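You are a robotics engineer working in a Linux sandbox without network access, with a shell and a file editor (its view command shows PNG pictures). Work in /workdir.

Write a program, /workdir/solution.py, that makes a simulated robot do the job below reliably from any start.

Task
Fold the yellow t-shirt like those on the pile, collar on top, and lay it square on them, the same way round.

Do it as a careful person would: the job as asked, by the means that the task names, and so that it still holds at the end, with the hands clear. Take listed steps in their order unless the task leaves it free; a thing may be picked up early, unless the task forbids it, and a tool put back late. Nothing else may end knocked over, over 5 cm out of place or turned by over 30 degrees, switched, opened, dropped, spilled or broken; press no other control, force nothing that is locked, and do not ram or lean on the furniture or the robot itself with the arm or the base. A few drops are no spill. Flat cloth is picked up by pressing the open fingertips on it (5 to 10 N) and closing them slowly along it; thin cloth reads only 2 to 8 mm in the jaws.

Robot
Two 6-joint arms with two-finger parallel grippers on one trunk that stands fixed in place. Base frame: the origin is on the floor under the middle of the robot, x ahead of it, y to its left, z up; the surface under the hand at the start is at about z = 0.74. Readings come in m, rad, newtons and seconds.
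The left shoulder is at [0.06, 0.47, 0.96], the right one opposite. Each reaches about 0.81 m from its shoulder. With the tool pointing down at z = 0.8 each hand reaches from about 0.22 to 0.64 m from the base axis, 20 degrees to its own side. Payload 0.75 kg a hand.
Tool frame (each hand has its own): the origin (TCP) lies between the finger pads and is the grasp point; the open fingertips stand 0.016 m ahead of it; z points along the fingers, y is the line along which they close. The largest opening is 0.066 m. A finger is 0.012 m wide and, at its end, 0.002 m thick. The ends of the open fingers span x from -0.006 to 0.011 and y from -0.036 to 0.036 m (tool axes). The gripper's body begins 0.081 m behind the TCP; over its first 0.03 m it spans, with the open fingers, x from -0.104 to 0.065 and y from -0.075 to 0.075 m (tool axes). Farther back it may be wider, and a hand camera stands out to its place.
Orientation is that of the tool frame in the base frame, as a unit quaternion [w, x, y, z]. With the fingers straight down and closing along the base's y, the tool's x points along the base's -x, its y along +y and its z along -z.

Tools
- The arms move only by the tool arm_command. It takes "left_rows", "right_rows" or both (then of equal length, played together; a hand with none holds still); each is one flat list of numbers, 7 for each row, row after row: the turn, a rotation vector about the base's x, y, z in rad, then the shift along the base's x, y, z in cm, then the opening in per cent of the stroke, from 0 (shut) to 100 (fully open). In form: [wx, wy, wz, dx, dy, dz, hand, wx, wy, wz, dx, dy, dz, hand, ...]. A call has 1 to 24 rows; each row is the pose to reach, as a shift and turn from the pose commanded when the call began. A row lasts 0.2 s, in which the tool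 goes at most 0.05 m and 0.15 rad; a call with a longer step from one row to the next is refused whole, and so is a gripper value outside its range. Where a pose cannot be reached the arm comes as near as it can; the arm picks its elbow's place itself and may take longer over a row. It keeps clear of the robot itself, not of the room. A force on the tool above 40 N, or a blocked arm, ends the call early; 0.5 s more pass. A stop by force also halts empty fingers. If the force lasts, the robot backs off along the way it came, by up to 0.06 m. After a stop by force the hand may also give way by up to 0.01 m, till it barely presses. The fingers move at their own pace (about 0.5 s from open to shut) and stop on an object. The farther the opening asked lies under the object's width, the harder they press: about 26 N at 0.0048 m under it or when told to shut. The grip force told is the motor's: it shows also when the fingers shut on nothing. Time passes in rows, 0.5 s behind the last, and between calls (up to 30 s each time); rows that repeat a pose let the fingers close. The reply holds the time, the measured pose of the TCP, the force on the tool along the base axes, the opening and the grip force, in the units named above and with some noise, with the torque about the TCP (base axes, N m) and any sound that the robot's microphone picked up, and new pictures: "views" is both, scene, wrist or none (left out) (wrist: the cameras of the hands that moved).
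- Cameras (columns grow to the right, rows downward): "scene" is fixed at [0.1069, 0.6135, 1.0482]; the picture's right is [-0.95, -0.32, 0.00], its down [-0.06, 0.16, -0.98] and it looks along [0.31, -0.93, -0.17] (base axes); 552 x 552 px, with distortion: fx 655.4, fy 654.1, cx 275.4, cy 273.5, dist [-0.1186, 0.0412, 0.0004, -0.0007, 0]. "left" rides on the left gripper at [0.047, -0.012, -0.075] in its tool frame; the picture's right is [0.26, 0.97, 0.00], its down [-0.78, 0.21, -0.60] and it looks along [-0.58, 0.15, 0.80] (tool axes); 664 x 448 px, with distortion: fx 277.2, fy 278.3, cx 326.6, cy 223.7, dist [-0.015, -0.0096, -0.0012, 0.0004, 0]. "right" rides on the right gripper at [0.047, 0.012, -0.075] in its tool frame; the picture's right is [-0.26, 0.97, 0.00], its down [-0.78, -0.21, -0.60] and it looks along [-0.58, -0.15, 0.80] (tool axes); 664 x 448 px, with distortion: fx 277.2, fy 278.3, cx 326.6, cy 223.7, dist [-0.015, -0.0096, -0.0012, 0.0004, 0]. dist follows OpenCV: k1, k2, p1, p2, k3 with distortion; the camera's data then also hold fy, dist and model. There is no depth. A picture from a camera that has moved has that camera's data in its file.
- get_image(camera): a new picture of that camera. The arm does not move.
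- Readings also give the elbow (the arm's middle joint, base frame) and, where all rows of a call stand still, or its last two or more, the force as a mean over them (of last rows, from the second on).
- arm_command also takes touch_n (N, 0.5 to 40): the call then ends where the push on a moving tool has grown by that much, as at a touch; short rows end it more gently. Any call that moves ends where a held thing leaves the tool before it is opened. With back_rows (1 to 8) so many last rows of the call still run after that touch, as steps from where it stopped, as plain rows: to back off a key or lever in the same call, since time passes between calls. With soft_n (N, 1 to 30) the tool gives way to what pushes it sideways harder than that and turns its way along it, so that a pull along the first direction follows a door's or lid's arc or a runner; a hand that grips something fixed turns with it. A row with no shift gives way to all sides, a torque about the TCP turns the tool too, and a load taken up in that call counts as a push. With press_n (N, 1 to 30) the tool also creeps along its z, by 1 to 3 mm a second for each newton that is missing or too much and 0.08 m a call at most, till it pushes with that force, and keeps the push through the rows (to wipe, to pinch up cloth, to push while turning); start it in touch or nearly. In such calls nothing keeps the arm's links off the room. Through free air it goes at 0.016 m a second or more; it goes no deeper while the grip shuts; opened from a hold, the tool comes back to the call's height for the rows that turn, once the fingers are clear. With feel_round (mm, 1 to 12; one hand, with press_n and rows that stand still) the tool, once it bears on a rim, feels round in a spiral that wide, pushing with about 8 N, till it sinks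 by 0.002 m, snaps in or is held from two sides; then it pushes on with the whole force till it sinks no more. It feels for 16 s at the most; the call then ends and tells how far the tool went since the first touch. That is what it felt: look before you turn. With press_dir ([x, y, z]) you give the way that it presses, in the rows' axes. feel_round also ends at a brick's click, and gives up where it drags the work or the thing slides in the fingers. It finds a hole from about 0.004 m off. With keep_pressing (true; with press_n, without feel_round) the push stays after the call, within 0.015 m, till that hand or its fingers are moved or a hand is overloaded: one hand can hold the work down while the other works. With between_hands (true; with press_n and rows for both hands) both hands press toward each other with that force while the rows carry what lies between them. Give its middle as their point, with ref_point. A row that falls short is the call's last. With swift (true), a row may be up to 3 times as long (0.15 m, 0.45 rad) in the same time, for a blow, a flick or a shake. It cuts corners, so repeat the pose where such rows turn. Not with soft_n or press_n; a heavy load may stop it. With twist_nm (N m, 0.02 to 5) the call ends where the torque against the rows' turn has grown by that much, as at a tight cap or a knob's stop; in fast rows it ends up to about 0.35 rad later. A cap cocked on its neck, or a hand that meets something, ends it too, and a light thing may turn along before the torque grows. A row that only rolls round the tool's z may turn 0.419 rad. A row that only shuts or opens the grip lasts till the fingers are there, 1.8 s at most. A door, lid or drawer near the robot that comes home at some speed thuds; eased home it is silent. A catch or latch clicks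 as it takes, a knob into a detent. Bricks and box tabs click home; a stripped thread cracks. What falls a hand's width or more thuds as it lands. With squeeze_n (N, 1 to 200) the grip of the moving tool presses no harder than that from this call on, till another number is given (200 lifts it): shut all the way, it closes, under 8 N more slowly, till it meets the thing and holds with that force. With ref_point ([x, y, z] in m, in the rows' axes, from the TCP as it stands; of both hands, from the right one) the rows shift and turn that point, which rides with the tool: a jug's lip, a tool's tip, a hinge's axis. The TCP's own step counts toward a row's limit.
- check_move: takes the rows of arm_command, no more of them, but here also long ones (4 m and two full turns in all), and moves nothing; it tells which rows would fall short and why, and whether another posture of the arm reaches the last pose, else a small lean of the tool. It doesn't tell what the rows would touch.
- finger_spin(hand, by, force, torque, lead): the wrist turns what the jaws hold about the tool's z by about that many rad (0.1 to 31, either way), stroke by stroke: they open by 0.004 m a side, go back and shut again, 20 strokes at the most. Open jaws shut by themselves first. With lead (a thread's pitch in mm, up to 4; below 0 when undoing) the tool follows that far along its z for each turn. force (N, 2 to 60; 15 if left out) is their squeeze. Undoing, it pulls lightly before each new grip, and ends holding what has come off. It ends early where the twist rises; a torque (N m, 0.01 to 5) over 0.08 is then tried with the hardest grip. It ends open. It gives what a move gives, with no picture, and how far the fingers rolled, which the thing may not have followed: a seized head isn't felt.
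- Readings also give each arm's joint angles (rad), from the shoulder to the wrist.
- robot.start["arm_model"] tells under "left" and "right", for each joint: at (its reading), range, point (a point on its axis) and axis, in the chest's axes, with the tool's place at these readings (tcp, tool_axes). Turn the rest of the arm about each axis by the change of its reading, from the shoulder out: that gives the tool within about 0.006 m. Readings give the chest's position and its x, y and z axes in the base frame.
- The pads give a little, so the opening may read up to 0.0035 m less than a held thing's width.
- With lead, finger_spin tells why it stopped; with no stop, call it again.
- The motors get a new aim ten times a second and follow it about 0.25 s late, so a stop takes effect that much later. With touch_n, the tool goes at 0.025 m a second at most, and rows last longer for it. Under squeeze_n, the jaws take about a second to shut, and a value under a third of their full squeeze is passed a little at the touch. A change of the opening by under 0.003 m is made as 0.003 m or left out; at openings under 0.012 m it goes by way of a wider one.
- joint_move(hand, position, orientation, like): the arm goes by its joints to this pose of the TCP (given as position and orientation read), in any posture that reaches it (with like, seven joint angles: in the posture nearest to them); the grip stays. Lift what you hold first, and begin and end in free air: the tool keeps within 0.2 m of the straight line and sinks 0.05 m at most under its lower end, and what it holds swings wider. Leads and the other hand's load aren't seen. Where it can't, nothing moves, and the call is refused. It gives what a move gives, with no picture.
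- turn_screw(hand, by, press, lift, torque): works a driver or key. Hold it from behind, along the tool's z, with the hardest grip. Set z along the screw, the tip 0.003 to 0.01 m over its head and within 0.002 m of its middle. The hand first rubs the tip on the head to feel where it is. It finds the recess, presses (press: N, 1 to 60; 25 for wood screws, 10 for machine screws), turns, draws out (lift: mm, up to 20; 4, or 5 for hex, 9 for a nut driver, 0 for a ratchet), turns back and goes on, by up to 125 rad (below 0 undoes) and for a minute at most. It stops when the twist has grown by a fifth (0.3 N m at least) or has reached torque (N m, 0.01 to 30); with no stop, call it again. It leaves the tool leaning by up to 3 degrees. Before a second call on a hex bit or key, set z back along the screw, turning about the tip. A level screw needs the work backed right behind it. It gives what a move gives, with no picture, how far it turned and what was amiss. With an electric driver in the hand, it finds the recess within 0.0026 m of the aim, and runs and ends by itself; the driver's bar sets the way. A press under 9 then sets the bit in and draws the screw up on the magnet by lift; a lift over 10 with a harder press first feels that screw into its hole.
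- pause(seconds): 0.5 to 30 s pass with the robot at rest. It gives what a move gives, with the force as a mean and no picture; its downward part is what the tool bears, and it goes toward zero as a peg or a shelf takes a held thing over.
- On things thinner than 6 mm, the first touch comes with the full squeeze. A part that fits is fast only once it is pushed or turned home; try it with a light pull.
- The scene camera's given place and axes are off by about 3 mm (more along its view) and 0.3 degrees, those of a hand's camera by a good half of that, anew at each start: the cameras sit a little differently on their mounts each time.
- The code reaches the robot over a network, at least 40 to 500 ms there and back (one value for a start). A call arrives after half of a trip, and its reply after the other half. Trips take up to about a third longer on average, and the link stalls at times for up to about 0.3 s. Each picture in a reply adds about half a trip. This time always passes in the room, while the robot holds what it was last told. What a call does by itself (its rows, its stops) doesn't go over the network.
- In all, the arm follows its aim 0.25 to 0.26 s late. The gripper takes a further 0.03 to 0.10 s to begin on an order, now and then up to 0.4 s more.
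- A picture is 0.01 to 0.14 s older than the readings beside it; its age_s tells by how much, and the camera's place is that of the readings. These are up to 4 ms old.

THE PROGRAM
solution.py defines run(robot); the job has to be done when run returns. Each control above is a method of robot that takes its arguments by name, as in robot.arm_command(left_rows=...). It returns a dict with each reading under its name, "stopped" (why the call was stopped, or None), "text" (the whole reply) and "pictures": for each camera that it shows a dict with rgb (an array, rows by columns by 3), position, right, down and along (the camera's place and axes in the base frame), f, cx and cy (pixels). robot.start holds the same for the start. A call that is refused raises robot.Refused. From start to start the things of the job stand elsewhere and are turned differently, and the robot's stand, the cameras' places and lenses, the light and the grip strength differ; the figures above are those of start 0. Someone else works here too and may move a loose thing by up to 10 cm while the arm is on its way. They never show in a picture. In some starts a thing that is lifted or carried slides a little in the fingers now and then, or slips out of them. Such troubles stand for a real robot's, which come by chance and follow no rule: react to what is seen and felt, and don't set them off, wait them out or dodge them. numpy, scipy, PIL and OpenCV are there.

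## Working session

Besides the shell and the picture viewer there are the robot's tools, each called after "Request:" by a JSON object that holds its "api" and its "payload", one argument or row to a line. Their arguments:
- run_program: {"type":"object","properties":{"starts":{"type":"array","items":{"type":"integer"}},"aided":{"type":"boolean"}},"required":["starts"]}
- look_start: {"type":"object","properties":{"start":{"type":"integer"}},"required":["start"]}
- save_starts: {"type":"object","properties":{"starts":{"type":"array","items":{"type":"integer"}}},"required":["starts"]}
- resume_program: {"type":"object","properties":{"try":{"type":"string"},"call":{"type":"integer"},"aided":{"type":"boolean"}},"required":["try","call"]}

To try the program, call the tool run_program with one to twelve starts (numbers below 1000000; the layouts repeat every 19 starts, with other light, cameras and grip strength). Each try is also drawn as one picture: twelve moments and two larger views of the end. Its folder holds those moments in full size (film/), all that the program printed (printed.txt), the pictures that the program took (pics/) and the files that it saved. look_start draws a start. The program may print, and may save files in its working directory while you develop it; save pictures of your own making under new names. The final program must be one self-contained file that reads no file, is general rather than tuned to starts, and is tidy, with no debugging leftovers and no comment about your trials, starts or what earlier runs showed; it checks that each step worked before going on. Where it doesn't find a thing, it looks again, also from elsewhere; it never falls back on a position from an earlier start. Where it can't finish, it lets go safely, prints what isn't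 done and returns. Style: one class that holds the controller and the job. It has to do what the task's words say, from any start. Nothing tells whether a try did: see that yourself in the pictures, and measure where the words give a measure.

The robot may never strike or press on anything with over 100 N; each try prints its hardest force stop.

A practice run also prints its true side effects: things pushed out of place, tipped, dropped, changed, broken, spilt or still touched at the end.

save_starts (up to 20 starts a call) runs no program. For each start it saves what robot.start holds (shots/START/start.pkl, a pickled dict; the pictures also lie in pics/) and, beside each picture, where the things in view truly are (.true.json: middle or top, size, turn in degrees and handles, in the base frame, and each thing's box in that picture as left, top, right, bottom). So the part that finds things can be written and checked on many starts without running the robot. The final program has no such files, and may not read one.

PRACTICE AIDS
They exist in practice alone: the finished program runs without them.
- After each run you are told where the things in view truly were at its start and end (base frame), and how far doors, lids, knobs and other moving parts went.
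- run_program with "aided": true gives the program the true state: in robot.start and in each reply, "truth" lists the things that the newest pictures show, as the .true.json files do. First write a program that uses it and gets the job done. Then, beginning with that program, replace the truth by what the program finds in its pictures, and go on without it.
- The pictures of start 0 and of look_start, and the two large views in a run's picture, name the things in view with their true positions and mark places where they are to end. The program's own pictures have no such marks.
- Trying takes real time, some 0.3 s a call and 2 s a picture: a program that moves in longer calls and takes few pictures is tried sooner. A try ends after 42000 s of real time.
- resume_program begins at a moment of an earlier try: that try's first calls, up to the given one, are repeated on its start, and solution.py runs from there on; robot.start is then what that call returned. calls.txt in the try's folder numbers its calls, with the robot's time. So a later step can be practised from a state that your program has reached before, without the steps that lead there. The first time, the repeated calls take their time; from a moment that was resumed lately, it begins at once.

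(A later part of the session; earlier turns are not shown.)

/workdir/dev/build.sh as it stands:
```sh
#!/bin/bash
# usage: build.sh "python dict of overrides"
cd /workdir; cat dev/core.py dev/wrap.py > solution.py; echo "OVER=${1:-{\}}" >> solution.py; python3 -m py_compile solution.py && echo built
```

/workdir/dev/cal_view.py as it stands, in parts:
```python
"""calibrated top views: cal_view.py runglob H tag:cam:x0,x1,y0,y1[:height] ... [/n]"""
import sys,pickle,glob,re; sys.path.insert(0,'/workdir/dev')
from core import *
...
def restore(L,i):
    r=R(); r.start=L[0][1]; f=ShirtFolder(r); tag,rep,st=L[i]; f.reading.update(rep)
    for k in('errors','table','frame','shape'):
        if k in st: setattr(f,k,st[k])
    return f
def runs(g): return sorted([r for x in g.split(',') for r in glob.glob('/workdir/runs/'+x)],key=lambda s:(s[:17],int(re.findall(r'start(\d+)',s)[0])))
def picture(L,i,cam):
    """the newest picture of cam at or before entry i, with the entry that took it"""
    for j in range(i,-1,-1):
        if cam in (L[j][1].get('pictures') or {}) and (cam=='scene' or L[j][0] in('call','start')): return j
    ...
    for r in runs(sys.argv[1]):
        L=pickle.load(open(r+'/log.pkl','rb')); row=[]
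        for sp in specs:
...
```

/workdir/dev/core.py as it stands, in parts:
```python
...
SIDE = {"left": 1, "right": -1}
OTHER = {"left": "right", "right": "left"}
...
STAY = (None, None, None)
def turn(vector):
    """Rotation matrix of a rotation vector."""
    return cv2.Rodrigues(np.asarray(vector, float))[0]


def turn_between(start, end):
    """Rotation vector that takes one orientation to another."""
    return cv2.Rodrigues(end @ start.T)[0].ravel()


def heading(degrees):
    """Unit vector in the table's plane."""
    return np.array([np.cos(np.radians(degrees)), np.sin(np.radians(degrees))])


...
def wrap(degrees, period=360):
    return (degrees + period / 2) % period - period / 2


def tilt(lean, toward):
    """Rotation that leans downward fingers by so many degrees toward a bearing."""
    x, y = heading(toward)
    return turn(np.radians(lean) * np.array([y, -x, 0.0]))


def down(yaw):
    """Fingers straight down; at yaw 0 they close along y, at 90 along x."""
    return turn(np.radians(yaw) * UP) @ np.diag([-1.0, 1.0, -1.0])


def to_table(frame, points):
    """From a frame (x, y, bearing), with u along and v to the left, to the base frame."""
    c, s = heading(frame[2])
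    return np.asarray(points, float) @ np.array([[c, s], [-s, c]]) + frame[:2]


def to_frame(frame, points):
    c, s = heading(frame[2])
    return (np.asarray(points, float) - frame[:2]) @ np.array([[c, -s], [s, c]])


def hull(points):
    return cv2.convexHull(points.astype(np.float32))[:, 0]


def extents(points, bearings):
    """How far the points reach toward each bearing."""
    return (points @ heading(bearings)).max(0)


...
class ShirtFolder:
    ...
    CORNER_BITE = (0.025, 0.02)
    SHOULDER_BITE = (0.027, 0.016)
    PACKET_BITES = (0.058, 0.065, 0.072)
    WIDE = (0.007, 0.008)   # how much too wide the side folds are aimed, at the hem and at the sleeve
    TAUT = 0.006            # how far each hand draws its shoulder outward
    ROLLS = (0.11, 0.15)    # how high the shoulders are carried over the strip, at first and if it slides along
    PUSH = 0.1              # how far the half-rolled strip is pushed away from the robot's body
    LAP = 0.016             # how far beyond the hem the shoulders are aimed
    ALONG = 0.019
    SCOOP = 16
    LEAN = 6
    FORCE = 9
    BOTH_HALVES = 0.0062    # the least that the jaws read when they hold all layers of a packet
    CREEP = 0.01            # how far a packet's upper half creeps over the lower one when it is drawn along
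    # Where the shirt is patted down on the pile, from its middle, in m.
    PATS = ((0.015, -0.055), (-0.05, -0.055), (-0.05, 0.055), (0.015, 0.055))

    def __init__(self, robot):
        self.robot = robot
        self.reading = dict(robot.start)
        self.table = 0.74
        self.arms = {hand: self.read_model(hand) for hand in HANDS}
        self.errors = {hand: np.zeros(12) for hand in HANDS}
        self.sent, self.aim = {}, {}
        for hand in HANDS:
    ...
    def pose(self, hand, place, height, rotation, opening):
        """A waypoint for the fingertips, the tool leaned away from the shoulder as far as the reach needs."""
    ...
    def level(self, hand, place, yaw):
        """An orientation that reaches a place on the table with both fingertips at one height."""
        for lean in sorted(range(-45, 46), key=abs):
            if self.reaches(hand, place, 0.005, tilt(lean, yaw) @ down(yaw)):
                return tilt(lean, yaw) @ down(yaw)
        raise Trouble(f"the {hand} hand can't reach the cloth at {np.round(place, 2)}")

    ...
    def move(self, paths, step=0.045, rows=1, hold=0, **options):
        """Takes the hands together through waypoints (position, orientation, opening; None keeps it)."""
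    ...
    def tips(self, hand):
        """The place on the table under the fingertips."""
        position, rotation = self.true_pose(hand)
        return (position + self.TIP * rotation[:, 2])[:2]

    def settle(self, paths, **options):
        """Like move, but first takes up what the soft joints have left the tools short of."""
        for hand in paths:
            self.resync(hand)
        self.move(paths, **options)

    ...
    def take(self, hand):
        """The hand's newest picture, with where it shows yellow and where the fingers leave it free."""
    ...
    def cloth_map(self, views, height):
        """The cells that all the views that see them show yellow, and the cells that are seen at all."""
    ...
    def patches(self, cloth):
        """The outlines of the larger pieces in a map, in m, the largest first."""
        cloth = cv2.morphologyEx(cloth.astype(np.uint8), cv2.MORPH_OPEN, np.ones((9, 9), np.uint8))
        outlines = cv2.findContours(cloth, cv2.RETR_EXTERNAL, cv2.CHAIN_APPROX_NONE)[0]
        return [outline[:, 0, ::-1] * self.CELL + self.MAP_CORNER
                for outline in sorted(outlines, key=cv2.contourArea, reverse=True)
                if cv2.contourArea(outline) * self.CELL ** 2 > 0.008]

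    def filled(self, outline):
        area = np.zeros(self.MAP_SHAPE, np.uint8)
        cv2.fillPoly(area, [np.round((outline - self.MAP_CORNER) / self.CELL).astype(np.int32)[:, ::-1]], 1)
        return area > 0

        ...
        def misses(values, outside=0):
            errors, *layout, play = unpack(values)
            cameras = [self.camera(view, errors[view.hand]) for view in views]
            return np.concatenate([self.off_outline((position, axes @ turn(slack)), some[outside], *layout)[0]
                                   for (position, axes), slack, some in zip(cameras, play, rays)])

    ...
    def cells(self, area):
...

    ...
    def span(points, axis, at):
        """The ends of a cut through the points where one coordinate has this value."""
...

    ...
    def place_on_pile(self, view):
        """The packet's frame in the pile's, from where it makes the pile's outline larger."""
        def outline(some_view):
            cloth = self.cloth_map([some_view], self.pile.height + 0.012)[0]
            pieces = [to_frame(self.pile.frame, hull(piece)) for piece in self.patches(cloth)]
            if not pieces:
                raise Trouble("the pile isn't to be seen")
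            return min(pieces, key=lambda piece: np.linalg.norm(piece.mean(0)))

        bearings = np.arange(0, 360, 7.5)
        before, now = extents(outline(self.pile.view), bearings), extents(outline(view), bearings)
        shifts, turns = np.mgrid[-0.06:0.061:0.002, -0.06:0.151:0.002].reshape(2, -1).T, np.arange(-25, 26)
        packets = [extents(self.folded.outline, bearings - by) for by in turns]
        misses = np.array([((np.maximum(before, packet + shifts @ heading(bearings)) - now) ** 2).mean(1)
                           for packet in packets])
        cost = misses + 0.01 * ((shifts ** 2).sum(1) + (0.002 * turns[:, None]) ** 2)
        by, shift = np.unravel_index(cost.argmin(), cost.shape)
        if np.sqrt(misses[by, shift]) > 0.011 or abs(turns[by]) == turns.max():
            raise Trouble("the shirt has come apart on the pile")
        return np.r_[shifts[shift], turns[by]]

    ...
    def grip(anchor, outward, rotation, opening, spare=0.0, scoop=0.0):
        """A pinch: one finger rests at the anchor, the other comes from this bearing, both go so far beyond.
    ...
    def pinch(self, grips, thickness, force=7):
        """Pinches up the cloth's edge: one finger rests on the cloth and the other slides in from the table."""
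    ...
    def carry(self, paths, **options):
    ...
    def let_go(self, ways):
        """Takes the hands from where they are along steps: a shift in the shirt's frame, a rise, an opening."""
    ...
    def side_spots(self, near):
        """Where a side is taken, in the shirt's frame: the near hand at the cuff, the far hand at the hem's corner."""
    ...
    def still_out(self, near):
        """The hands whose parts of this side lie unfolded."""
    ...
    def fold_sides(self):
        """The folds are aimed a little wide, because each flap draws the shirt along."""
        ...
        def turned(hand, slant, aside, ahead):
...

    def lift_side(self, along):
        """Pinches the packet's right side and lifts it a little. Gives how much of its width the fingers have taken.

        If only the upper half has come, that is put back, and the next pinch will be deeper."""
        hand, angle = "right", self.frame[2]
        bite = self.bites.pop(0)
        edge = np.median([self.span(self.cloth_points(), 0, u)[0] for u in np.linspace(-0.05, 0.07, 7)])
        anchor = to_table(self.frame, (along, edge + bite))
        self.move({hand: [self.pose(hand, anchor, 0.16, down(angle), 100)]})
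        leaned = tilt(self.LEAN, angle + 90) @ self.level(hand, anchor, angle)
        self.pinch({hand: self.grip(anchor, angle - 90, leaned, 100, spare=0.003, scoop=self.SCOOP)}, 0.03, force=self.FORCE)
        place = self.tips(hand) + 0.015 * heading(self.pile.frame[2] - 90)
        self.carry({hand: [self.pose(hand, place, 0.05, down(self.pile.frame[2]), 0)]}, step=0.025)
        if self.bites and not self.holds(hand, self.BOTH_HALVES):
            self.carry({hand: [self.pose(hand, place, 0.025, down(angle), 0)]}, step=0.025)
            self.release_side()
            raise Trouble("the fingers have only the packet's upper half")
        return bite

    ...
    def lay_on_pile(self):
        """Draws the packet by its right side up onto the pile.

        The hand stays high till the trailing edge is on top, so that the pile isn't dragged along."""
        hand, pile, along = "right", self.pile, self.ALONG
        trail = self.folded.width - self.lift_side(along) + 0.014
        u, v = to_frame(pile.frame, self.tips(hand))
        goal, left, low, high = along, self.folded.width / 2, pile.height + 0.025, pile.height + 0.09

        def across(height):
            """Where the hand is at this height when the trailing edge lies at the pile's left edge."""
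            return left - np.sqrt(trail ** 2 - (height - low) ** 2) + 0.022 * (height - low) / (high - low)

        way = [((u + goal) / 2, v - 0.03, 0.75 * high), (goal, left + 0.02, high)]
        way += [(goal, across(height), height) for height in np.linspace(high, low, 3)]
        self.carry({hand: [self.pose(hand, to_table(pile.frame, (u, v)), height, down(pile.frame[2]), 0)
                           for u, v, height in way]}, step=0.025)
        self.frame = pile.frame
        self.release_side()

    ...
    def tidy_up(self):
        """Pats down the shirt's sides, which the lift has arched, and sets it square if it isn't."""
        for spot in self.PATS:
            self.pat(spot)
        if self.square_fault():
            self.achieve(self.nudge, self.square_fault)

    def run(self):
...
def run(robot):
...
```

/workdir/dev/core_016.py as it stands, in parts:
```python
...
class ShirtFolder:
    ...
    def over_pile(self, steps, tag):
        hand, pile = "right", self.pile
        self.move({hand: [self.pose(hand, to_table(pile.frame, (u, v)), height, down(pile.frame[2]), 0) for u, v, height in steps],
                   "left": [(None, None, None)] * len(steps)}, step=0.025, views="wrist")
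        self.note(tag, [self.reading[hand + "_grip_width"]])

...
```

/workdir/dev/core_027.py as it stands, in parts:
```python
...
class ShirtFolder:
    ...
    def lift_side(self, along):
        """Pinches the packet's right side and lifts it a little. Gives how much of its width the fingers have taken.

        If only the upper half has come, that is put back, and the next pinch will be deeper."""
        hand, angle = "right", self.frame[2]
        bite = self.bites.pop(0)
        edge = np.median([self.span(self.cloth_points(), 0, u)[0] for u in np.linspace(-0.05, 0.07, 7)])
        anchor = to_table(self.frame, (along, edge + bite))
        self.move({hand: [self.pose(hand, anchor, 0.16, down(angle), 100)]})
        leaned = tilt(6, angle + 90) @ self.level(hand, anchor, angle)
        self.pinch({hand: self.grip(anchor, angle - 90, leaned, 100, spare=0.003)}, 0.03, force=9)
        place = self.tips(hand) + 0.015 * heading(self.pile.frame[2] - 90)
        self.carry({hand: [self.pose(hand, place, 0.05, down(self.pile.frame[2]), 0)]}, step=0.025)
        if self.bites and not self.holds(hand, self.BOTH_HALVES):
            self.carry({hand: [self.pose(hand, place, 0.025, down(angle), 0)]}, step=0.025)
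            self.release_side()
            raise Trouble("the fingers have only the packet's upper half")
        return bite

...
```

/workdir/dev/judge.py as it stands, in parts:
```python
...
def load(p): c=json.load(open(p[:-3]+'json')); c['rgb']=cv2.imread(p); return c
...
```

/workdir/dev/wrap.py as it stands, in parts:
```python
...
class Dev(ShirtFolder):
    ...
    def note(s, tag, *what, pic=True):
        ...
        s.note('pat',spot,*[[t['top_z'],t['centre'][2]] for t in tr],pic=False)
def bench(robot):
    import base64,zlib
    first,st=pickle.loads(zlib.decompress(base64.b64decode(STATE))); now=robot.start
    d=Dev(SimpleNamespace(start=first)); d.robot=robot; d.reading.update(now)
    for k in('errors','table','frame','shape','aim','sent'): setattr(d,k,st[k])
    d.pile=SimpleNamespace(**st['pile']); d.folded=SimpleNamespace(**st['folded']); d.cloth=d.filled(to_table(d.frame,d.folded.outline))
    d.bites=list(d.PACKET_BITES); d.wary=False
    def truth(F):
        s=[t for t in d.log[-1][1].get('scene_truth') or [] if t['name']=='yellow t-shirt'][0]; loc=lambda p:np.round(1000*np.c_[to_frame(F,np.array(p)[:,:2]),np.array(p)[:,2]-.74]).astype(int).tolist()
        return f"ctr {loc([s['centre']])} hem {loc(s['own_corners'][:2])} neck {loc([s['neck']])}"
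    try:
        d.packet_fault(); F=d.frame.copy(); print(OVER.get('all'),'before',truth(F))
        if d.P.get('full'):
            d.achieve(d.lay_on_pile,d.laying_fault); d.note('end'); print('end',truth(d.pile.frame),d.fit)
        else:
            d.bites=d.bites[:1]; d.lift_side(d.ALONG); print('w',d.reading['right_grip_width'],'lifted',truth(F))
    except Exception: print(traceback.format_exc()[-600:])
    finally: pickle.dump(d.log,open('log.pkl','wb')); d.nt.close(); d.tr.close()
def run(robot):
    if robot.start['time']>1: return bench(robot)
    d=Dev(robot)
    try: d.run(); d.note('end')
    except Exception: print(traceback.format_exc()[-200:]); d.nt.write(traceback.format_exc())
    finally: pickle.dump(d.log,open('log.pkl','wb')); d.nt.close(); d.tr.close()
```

```bash
cd /workdir; cat > dev/t17.py <<'E'
import sys; sys.path.insert(0,'/workdir/dev')
from cal_view import *
for r in runs(sys.argv[1]):
    L=pickle.load(open(r+'/log.pkl','rb'))
    sq=[i for i,x in enumerate(L) if x[0].startswith('sq')]; sp=[i for i,x in enumerate(L) if x[0].startswith('spun')]
    if not sq or not sp: continue
    out=[]
    for i in sq:
        st=L[i][2]; pile=SimpleNamespace(**st['pile']); folded=SimpleNamespace(**st['folded'])
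        def view(j):
            j=picture(L,j,'right'); f=restore(L,j); f.errors=st['errors']; return f,f.take('right')
        f,now=view(i); _,bef=view(sp[-1]); f.pile=pile; f.folded=folded; pile.view=bef
        def outline(v):
            cloth=f.cloth_map([v],pile.height+.012)[0]
            return min([to_frame(pile.frame,hull(p)) for p in f.patches(cloth)],key=lambda p:np.linalg.norm(p.mean(0)))
        b=np.arange(0,360,7.5); B,N=extents(outline(bef),b),extents(outline(now),b)
        try: fit=f.place_on_pile(now)
        except Trouble: fit=np.zeros(3)
        pk=extents(folded.outline,b-fit[2])+fit[:2]@heading(b)
        res=N-np.maximum(B,pk)
        out.append('fit %s over %s max %3.0f@%3.0f res %3.0f rms %2.0f'%(np.round(fit*[1000,1000,1]).astype(int),np.round(1000*(N-B)[[0,12,24,36]]).astype(int),1000*(N-B).max(),b[(N-B).argmax()],1000*res.max(),1000*np.sqrt((res**2).mean())))
    print(r[-12:],' | '.join(out))
E
OMP_NUM_THREADS=1 python3 dev/t17.py '035_*,027_*,026_*'
```

```text
026_start114 fit [-2  0  5] over [ 0 14  9 16] max  23@262 res   9 rms  4 | fit [-2  0  5] over [ 0 14 10 15] max  22@262 res  10 rms  4
026_start115 fit [4 8 4] over [ 2 16  0 10] max  20@ 60 res   9 rms  5 | fit [ 4 10  5] over [ 3 16  1 11] max  20@ 60 res  10 rms  5
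026_start116 fit [6 2 3] over [1 7 1 9] max  16@ 30 res   5 rms  2 | fit [4 2 4] over [ 1  8  2 11] max  16@262 res   5 rms  2
026_start117 fit [4 0 2] over [ 4 13  0  9] max  18@322 res   6 rms  3 | fit [4 0 2] over [ 4 13  0 10] max  17@322 res   8 rms  3
026_start118 fit [ 4 10  2] over [-1 16  0 15] max  25@ 45 res  11 rms  3 | fit [ 4 10  2] over [ 0 16  0 15] max  25@ 45 res  11 rms  3
026_start119 fit [0 0 0] over [ -1  63   0 125] max 125@270 res  82 rms 34
026_start120 fit [2 8 3] over [ 5 13  1  4] max  23@ 45 res   4 rms  3 | fit [2 8 3] over [ 5 13  1  7] max  23@ 45 res   5 rms  3
026_start121 fit [ 8 12 -1] over [ 6 13  0  2] max  27@ 30 res   7 rms  4 | fit [ 8 12  0] over [ 6 12  0  4] max  26@ 30 res   7 rms  4
026_start122 fit [ 6  2 -2] over [23  8  0 18] max  31@ 30 res   9 rms  8 | fit [ 4  2 -2] over [23  8  0 19] max  32@ 30 res  11 rms  8
026_start123 fit [ 2 12  0] over [15 20  3  9] max  27@ 30 res   9 rms  5 | fit [ 2 10 -1] over [15 21  4 13] max  27@ 30 res  12 rms  5
026_start124 fit [ 6  0 -2] over [ 9 11 -2 20] max  22@ 30 res   8 rms  4 | fit [ 4  0 -2] over [ 9 11 -2 20] max  22@ 30 res   7 rms  3
026_start125 fit [ 4 16 -1] over [13 16  0  8] max  28@ 38 res   9 rms  5 | fit [ 4 16 -1] over [13 16  0  9] max  28@ 38 res   9 rms  4
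027_start126 fit [ 6 -4  1] over [ 6 10 -1 16] max  24@322 res   5 rms  2 | fit [ 4 -4  1] over [ 4 10  0 17] max  23@315 res   6 rms  2
027_start127 fit [ 6  8 -5] over [ 4 18 -1 12] max  21@112 res  16 rms  7 | fit [ 6  8 -5] over [ 5 19 -1 12] max  21@112 res  16 rms  7
027_start128 fit [ 6 -4  0] over [ 4  0 -1 14] max  16@262 res   6 rms  3 | fit [ 6 -4  0] over [ 4  3 -1 15] max  15@270 res   6 rms  3
027_start129 fit [12  4 -5] over [ 9 20  1 22] max  25@ 98 res   8 rms  4 | fit [12  4 -5] over [ 7 20  1 22] max  25@ 98 res   8 rms  4
027_start130 fit [8 0 0] over [ 6  5  0 11] max  18@322 res   5 rms  2 | fit [8 0 0] over [ 9  6  0 13] max  17@315 res   6 rms  3
027_start131 fit [12 12 -5] over [ 9 15  0  9] max  25@ 38 res   9 rms  4 | fit [12 12 -5] over [ 9 15  0  9] max  23@ 30 res   9 rms  3
027_start133 fit [ 8  4 -5] over [ 9 12  0 23] max  24@300 res   7 rms  3 | fit [12  2 -6] over [ 9 12  0 26] max  28@300 res   8 rms  4
027_start134 fit [10  0 -2] over [12  8 -1 15] max  21@322 res   7 rms  3 | fit [12 -2 -1] over [13  9 -1 16] max  24@322 res   8 rms  4
027_start135 fit [ 4 -4 -4] over [ 6 14  4 19] max  23@112 res   8 rms  4 | fit [ 4 -4 -4] over [ 9 14  5 20] max  23@105 res   7 rms  5
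027_start136 fit [12  2 -2] over [10 13  0 19] max  23@322 res   7 rms  3 | fit [10  0 -3] over [ 8 13  0 20] max  22@300 res   6 rms  3
035_start138 fit [ 8 12 -2] over [14 19  0 14] max  29@ 45 res  12 rms  3 | fit [ 8 12 -3] over [15 19  1 16] max  29@ 45 res  13 rms  3
035_start139 fit [ 8 -2 -1] over [ 3  8 -1 19] max  21@308 res   7 rms  4 | fit [ 8 -6 -2] over [ 3  8 -2 22] max  25@308 res  11 rms  5
035_start140 fit [ 8  2 -6] over [11 19  1 22] max  24@ 98 res   9 rms  4 | fit [ 8  2 -6] over [11 19  2 20] max  24@ 98 res  10 rms  4
035_start141 fit [ 6  0 -2] over [ 2  6  0 14] max  14@270 res   2 rms  2 | fit [ 6  0 -2] over [ 3  6  0 17] max  17@270 res   4 rms  2
035_start142 fit [ 2 -6 -2] over [ 7  0 -1 18] max  21@308 res   5 rms  3 | fit [ 0 -6 -1] over [ 5  0 -2 19] max  21@308 res   4 rms  3
035_start143 fit [  0 -10   2] over [ 0 -1  3 22] max  29@255 res   2 rms  1 | fit [  0 -10   2] over [ 0 -1  3 22] max  30@255 res   4 rms  2
035_start144 fit [ 8 -2  1] over [ 6 15 -2 20] max  23@315 res   8 rms  4 | fit [ 6 14 -9] over [-1 53 -1 20] max  53@ 90 res  28 rms 11
035_start145 fit [ 8 -8 -7] over [10 -1  0 20] max  24@300 res   5 rms  3 | fit [ 10 -10  -8] over [10  0  0 24] max  27@292 res   6 rms  3
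035_start146 fit [0 4 2] over [ 4 19 10 11] max  20@ 82 res   9 rms  5 | fit [0 2 2] over [ 3 20 11 14] max  20@ 82 res   9 rms  5
035_start147 fit [ 2 -6  1] over [ 6  8  0 22] max  22@270 res   7 rms  4 | fit [ 2 -6  1] over [ 7  9  1 24] max  24@270 res   7 rms  5
035_start148 fit [-6 -8 -2] over [ 5  7 -1 23] max  23@270 res   9 rms  5 | fit [-6 -8 -2] over [ 5  7  0 24] max  24@270 res   9 rms  5
035_start149 fit [ 8  0 -5] over [14 14  0 20] max  20@270 res   4 rms  2 | fit [ 8  0 -6] over [13 15 -1 22] max  22@270 res   4 rms  2
```

```bash
cd /workdir; OMP_NUM_THREADS=1 python3 dev/cal_view.py '026_start118,027_start131,035_start149,035_start148,035_start141,035_start142' 420 side:left:.25,.76,-.2,.2 side2:left:.25,.76,-.16,.16 side2:right:.25,.76,-.16,.16 /2; cat runs/035_start149/notes.txt
```

```text
cal t=10 [0.74,0.198,-0.021,-0.639] pile [0.4,-0.407,-2.706,0.218,0.179,0.035] key 16 
slid t=29 [0.282,-0.01,1.732] None
pinch1 t=40 [0.0038,0.0026]
side1 t=50 [0.274,-0.028,3.178] [0.239,0.242,0.242,0.321,0.259] None
pinch2 t=60 [0.0054,0.0038]
side2 t=70 [0.274,-0.028,3.178] [0.19,0.182,0.175,0.168,0.169] None
back t=83 [0.399,-0.002,1.339,0.423,0.177] None
pinch3 t=95 [0.0035,0.0054]
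laid t=98 [0.0022,0.0026]
hung t=105 [0.0022,0.0026]
hem t=105 [0.28,-0.005]
laid2 t=107 [0.0022,0.0026]
packet t=114 [0.368,-0.001,179.627,0.209,0.204] None
spun t=136 [0.412,-0.133,-7.475,0.208,0.199] [0.4,-0.407,-2.876] None
pinch4 t=147 [0.0096]
lay1 t=148 [0.009]
lay2 t=152 [0.009]
sq1 t=160 [0.008,0.0,-5.0]
pat t=168 [0.015,-0.055] [0.83,0.795]
pat2 t=174 [-0.05,-0.055] [0.828,0.795]
pat3 t=180 [-0.05,0.055] [0.828,0.795]
pat4 t=187 [0.015,0.055] [0.828,0.795]
sq2 t=190 [0.008,0.0,-6.0]
end t=190 
```

View /workdir/dev/s.png

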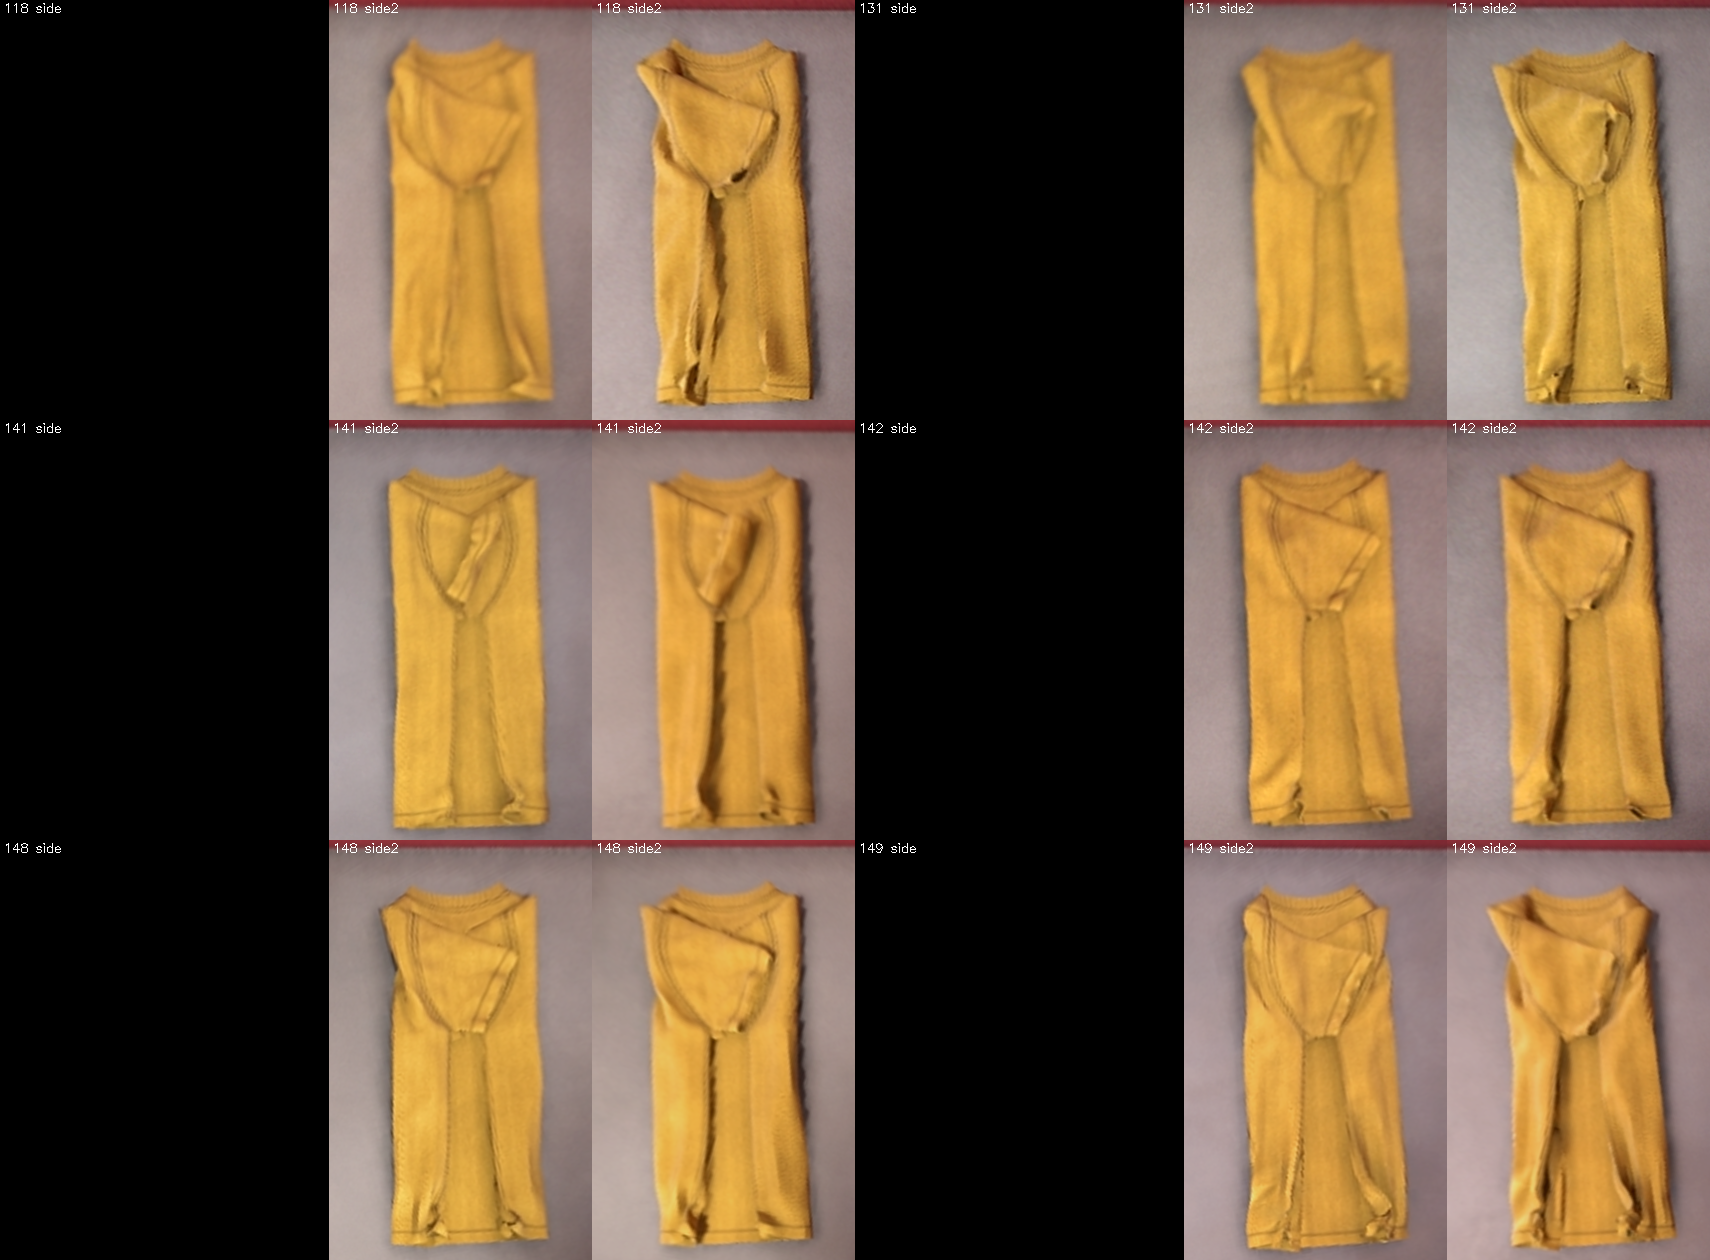

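```bash
cd /workdir; cat > dev/t18.py <<'E'
import sys; sys.path.insert(0,'/workdir/dev')
from cal_view import *
rows=[]
for r in runs(sys.argv[1]):
    L=pickle.load(open(r+'/log.pkl','rb'))
    idx=[i for i,x in enumerate(L) if x[0]=='side2']
    if not idx: continue
    i=idx[0]; st=L[i][2]; fr=st['frame']; sh=st['shape']; ln=sh[5,0]
    res={}
    for cam in('left','right'):
        j=picture(L,i,cam); f=restore(L,j); f.errors=st['errors']; v=f.take(cam)
        p=to_frame(fr,f.cells(f.filled(f.patches(f.cloth_map([v],.004)[0])[0])))
        res[cam]=np.array([f.span(p,0,u*ln) for u in(.1,.3,.5,.62,.72,.82,.88)])*1000
    # height of the left edge from the two views' disagreement
    earL=(res['right'][:,1]-res['left'][:,1]); earR=(res['right'][:,0]-res['left'][:,0])
    w=np.minimum(res['left'][:,1],res['right'][:,1])-np.maximum(res['left'][:,0],res['right'][:,0])
    pw=[l for l in open(r+'/notes.txt') if l.startswith(('pinch1','pinch2'))]
    rows.append((earL[-2:].max(),r[-12:],'pile w %.0f'%(1000*st['pile']['width']),'cuff',np.round(1000*sh[2:4].ravel()).astype(int),'w',w.round().astype(int),'L',res['left'][3:,1].round().astype(int),'earL',earL[-3:].round().astype(int),'earR',earR[-3:].round().astype(int),pw[1].split()[-1]))
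for r in sorted(rows,key=lambda r:r[0]): print(*r[1:])
E
OMP_NUM_THREADS=1 python3 dev/t18.py '035_*,027_*,026_*'
```

```text
026_start124 pile w 181 cuff [250 205 344 264] w [180 180 178 176 177 179 180] L [93 93 94 94] earL [1 1 0] earR [1 1 2] [0.0033,0.0037]
026_start115 pile w 182 cuff [248 204 341 262] w [175 176 176 175 179 182 183] L [90 91 93 93] earL [3 2 1] earR [1 2 2] [0.0038,0.0025]
026_start125 pile w 180 cuff [249 205 341 262] w [172 163 167 164 167 169 170] L [89 89 88 87] earL [2 2 1] earR [1 1 0] [0.0044,0.003]
035_start141 pile w 181 cuff [249 205 341 262] w [179 178 175 172 176 176 177] L [90 92 92 93] earL [0 2 2] earR [1 1 1] [0.0051,0.0027]
026_start116 pile w 183 cuff [249 204 342 262] w [180 176 174 172 173 175 172] L [92 95 98 99] earL [-1  1  3] earR [2 2 1] [0.0046,0.0025]
026_start117 pile w 181 cuff [248 202 341 261] w [178 168 170 169 173 178 181] L [88 91 93 94] earL [0 2 3] earR [2 0 0] [0.0035,0.0029]
026_start119 pile w 183 cuff [250 205 344 263] w [179 178 178 178 179 180 180] L [91 91 91 91] earL [3 3 2] earR [0 0 0] [0.005,0.0034]
035_start138 pile w 181 cuff [250 205 343 262] w [167 168 169 170 173 180 182] L [ 93  94  99 100] earL [2 2 3] earR [3 3 2] [0.0034,0.0031]
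027_start132 pile w 181 cuff [250 203 342 261] w [179 177 171 173 177 183 184] L [95 94 96 95] earL [3 2 4] earR [2 1 0] [0.005,0.004]
027_start136 pile w 182 cuff [248 203 341 262] w [174 170 173 172 176 180 180] L [93 95 98 98] earL [0 1 4] earR [1 1 0] [0.0037,0.0032]
035_start140 pile w 182 cuff [250 205 343 264] w [175 178 174 174 177 178 179] L [92 92 91 92] earL [4 4 2] earR [4 3 3] [0.0046,0.0027]
035_start139 pile w 180 cuff [249 203 341 261] w [170 169 170 164 172 181 185] L [96 97 98 99] earL [5 3 4] earR [6 5 4] [0.005,0.0034]
035_start146 pile w 182 cuff [248 203 339 260] w [179 176 177 176 179 182 180] L [93 94 96 95] earL [4 2 4] earR [5 4 4] [0.0048,0.0038]
035_start147 pile w 184 cuff [249 204 342 262] w [178 181 180 176 179 181 181] L [95 95 96 96] earL [1 3 4] earR [3 2 2] [0.004,0.003]
035_start144 pile w 180 cuff [250 205 342 262] w [169 170 170 170 174 175 175] L [89 92 94 94] earL [0 2 4] earR [ 1 -1  3] [0.0052,0.0037]
027_start135 pile w 183 cuff [248 203 342 262] w [183 183 182 178 182 182 182] L [93 94 94 94] earL [1 3 4] earR [2 1 1] [0.0036,0.0027]
027_start127 pile w 182 cuff [249 202 341 260] w [162 168 175 174 175 177 182] L [ 90  95  99 100] earL [4 4 5] earR [5 7 7] [0.0038,0.0035]
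026_start122 pile w 181 cuff [249 205 342 263] w [182 186 185 177 177 178 177] L [96 94 94 93] earL [5 5 4] earR [2 2 2] [0.0049,0.0029]
035_start143 pile w 182 cuff [250 205 344 264] w [183 187 179 177 178 178 177] L [98 97 96 94] earL [3 3 5] earR [1 1 0] [0.0036,0.0025]
027_start134 pile w 183 cuff [249 204 341 262] w [176 177 175 172 174 178 180] L [92 95 97 98] earL [2 3 5] earR [6 6 5] [0.0035,0.0026]
035_start142 pile w 182 cuff [250 204 343 263] w [185 178 178 173 175 174 173] L [91 92 92 92] earL [4 4 5] earR [4 5 5] [0.0047,0.004]
027_start126 pile w 181 cuff [250 204 342 263] w [186 180 177 175 177 182 184] L [91 93 94 95] earL [3 4 6] earR [8 6 4] [0.005,0.004]
026_start120 pile w 182 cuff [250 205 342 263] w [177 176 176 174 177 180 181] L [89 90 92 93] earL [3 4 6] earR [4 3 3] [0.0038,0.0045]
027_start128 pile w 185 cuff [250 205 343 263] w [173 173 172 169 169 170 178] L [ 97  98 100 100] earL [3 4 6] earR [4 8 8] [0.0049,0.0032]
026_start114 pile w 181 cuff [249 204 342 262] w [180 173 174 171 174 178 178] L [90 92 94 94] earL [2 3 6] earR [4 3 4] [0.0036,0.0029]
027_start130 pile w 181 cuff [250 205 342 263] w [174 174 174 167 169 177 178] L [86 86 92 93] earL [7 5 7] earR [5 4 4] [0.005,0.004]
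026_start123 pile w 183 cuff [250 205 343 263] w [175 176 175 171 174 176 175] L [90 91 92 91] earL [6 6 8] earR [7 6 7] [0.0036,0.0035]
026_start121 pile w 183 cuff [249 205 342 263] w [176 169 172 171 169 177 181] L [88 84 91 96] earL [ 8 10  7] earR [1 0 1] [0.0043,0.0028]
035_start148 pile w 182 cuff [251 205 344 263] w [182 177 170 171 169 178 184] L [89 83 92 97] earL [14 10  7] earR [2 3 3] [0.0057,0.0036]
027_start129 pile w 181 cuff [250 205 342 263] w [181 177 176 169 166 175 181] L [90 84 92 98] earL [12 10  8] earR [3 3 3] [0.0047,0.0031]
027_start137 pile w 181 cuff [249 204 342 262] w [178 170 167 164 162 169 174] L [89 84 91 96] earL [ 9 10  7] earR [2 2 2] [0.0035,0.0032]
027_start133 pile w 182 cuff [248 204 342 262] w [176 171 162 163 160 174 180] L [85 80 90 97] earL [12 11  8] earR [4 2 3] [0.0051,0.0031]
035_start145 pile w 180 cuff [249 205 342 264] w [173 170 168 168 170 169 169] L [88 88 86 86] earL [ 2 11 14] earR [3 3 3] [0.004,0.0029]
027_start131 pile w 181 cuff [250 205 342 262] w [174 172 174 167 165 171 176] L [85 83 88 94] earL [ 6 15 16] earR [5 3 4] [0.0039,0.0031]
035_start149 pile w 179 cuff [249 204 341 262] w [189 182 175 171 167 165 170] L [95 92 92 91] earL [ 7  8 20] earR [6 5 2] [0.0054,0.0038]
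026_start118 pile w 181 cuff [250 205 343 263] w [182 182 177 174 176 177 170] L [91 91 92 86] earL [ 1  0 22] earR [2 1 2] [0.0051,0.0041]
```

```bash
cd /workdir; python3 - <<'E'
s=open('dev/core.py').read()
s=s.replace('''    ALONG = 0.019
    SCOOP = 16
    LEAN = 6
    FORCE = 9
''','''    ALONG = 0.019           # how far from its middle toward the collar the packet's side is pinched
''')
s=s.replace('''    # Where the shirt is patted down on the pile, from its middle, in m.
    PATS = ((0.015, -0.055), (-0.05, -0.055), (-0.05, 0.055), (0.015, 0.055))
''','''    # Where the shirt is patted down on the pile, from its middle, in m.
    PATS = ((0.015, -0.055), (-0.05, -0.055))
''')
s=s.replace('''    def lift_side(self, along):''','''    def lift_side(self):''')
s=s.replace("anchor = to_table(self.frame, (along, edge + bite))","anchor = to_table(self.frame, (self.ALONG, edge + bite))")
s=s.replace("leaned = tilt(self.LEAN, angle + 90) @","leaned = tilt(6, angle + 90) @")
s=s.replace("spare=0.003, scoop=self.SCOOP)}, 0.03, force=self.FORCE)","spare=0.003, scoop=16)}, 0.03, force=9)")
s=s.replace('''        hand, pile, along = "right", self.pile, self.ALONG
        trail = self.folded.width - self.lift_side(along) + 0.014
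''','''        hand, pile = "right", self.pile
        trail = self.folded.width - self.lift_side() + 0.01
''')
s=s.replace("goal, left, low, high = along, self","goal, left, low, high = self.ALONG, self")
s=s.replace('''        misses = np.array([((np.maximum(before, packet + shifts @ heading(bearings)) - now) ** 2).mean(1)
                           for packet in packets])
        cost = misses + 0.01 * ((shifts ** 2).sum(1) + (0.002 * turns[:, None]) ** 2)
        by, shift = np.unravel_index(cost.argmin(), cost.shape)
        if np.sqrt(misses[by, shift]) > 0.011 or abs(turns[by]) == turns.max():
''','''        beyond = np.array([now - np.maximum(before, packet + shifts @ heading(bearings)) for packet in packets])
        cost = (beyond ** 2).mean(2) + 0.01 * ((shifts ** 2).sum(1) + (0.002 * turns[:, None]) ** 2)
        by, shift = np.unravel_index(cost.argmin(), cost.shape)
        if beyond[by, shift].max() > 0.022 or abs(turns[by]) == turns.max():
''')
s=s.replace('"""Pats down the shirt\'s sides, which the lift has arched, and sets it square if it isn\'t."""','"""Pats down the side that the lift has arched, and sets the shirt square if it isn\'t."""')
open('dev/core.py','w').write(s)

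w=open('dev/wrap.py').read()
w=w.replace("d.lift_side(d.ALONG)","d.lift_side()")
w=w.replace("def bench(robot):",'''    def fold_sides(s):
        super().fold_sides()
        if s.P.get('stop')=='sides': raise SystemExit
    def fold_side(self, near, lines):
        far, side, angle, hands = OTHER[near], SIDE[near], self.frame[2], self.still_out(near)
        if not hands:
            return
        P=lambda k,d: self.P.get(k+('2' if near=='left' else '1'), self.P.get(k,d))
        spots, slant = self.side_spots(near)
        spots[near]=spots[near]+P('up',0)*heading(slant)
        cuff, corner = to_table(self.frame, [spots[near], spots[far]])
        yaw, diagonal = angle + 55 * side, angle + 145 * side
        grips = {near: self.grip(cuff, angle + slant + 90 * side, self.level(near, cuff, angle + slant), 60),
                 far: self.grip(corner, diagonal, self.level(far, corner + 0.019 * heading(diagonal), yaw), 58)}
        approach = {near: self.pose(near, cuff, 0.14, down(angle + slant), 60),
                    far: self.pose(far, to_table(self.frame, (0.045, 0.05 * side)), 0.14, down(yaw), 60)}
        self.move({hand: [approach[hand]] for hand in hands})
        self.pinch({hand: grips[hand] for hand in hands}, 0.003)

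        def bow(hand, line, rise, end_height, over, du, turned):
            flap, start = abs(spots[hand][1]) - line - 0.003, self.tips(hand)
            return [self.pose(hand, start + part * (2 * flap + over) * heading(angle - 90 * side)+part*du*heading(angle),
                              0.002 + rise * flap * np.sin(np.pi * part) + end_height * part, turned(part), 0)
                    for part in np.linspace(0, 1, 7)[1:]]

        first, last = turn_between(down(yaw), grips[far].rotation), turn_between(np.eye(3), tilt(28, angle + 90 * side))
        bows = {near: (lines[1], P('rise',0.75), P('endh',0.03), P('over',-0.008), P('du',0), lambda part: down(angle + slant * (1 - 2 * part))),
                far: (lines[0], 0.9, 0.022, 0.001, P('fdu',0),
                      lambda part: turn(first + part * (last - first)) @ down(yaw - side * part * 82))}
        self.carry({hand: bow(hand, *bows[hand]) for hand in hands}, step=0.028)
        self.settle({hand: [STAY] for hand in hands})
        if self.P.get('peek'): self.note('bow',*[to_frame(self.frame,self.tips(h)) for h in hands])
        sweeps = {near: [(0, 0, 0.002, 35), (-0.002, -0.004, 0.004, 45), (-0.012, -0.025, 0.01, 45),
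                         (-0.02, -0.025, 0.04, 45), (-0.05, -0.01, 0.11, 60)],
                  far: [(0, 0, 0.002, 25), (0, -0.004, 0.004, 40), (-0.006, -0.018, 0.01, 40),
                        (-0.006, -0.022, 0.04, 40), (0.02, -0.08, 0.1, 60)]}
        self.let_go({hand: np.array(sweeps[hand]) * [1, side, 1, 1] for hand in hands})
def bench(robot):''')
w=w.replace("    try: d.run(); d.note('end')\n","    try: d.run(); d.note('end')\n    except SystemExit: pass\n")
open('dev/wrap.py','w').write(w)
E
cat dev/mock.sh; dev/build.sh "{'all':dict(stop='sides',peek=1,du2=-0.010,over2=-0.012)}"; OMP_NUM_THREADS=1 dev/mock.sh 1 8 2>&1 | tail -30
```

```text
#!/bin/bash
cd /workdir; export OMP_NUM_THREADS=1; n=$(( ($#+1)/2 )); F=${F:-"^pinch\|^lay\|^side\|^slid\|^end\|^packet\|^cal\|^hung\|^laid\|^back\|^spun\|^sq"}
python3 dev/mock2.py "${@:1:$n}" 2>&1 | grep -v "$F" > /tmp/a.txt & python3 dev/mock2.py "${@:$((n+1))}" 2>&1 | grep -v "$F" > /tmp/b.txt; wait; cat /tmp/a.txt /tmp/b.txt | cut -c1-170 | head -${MAXL:-40}
built
```

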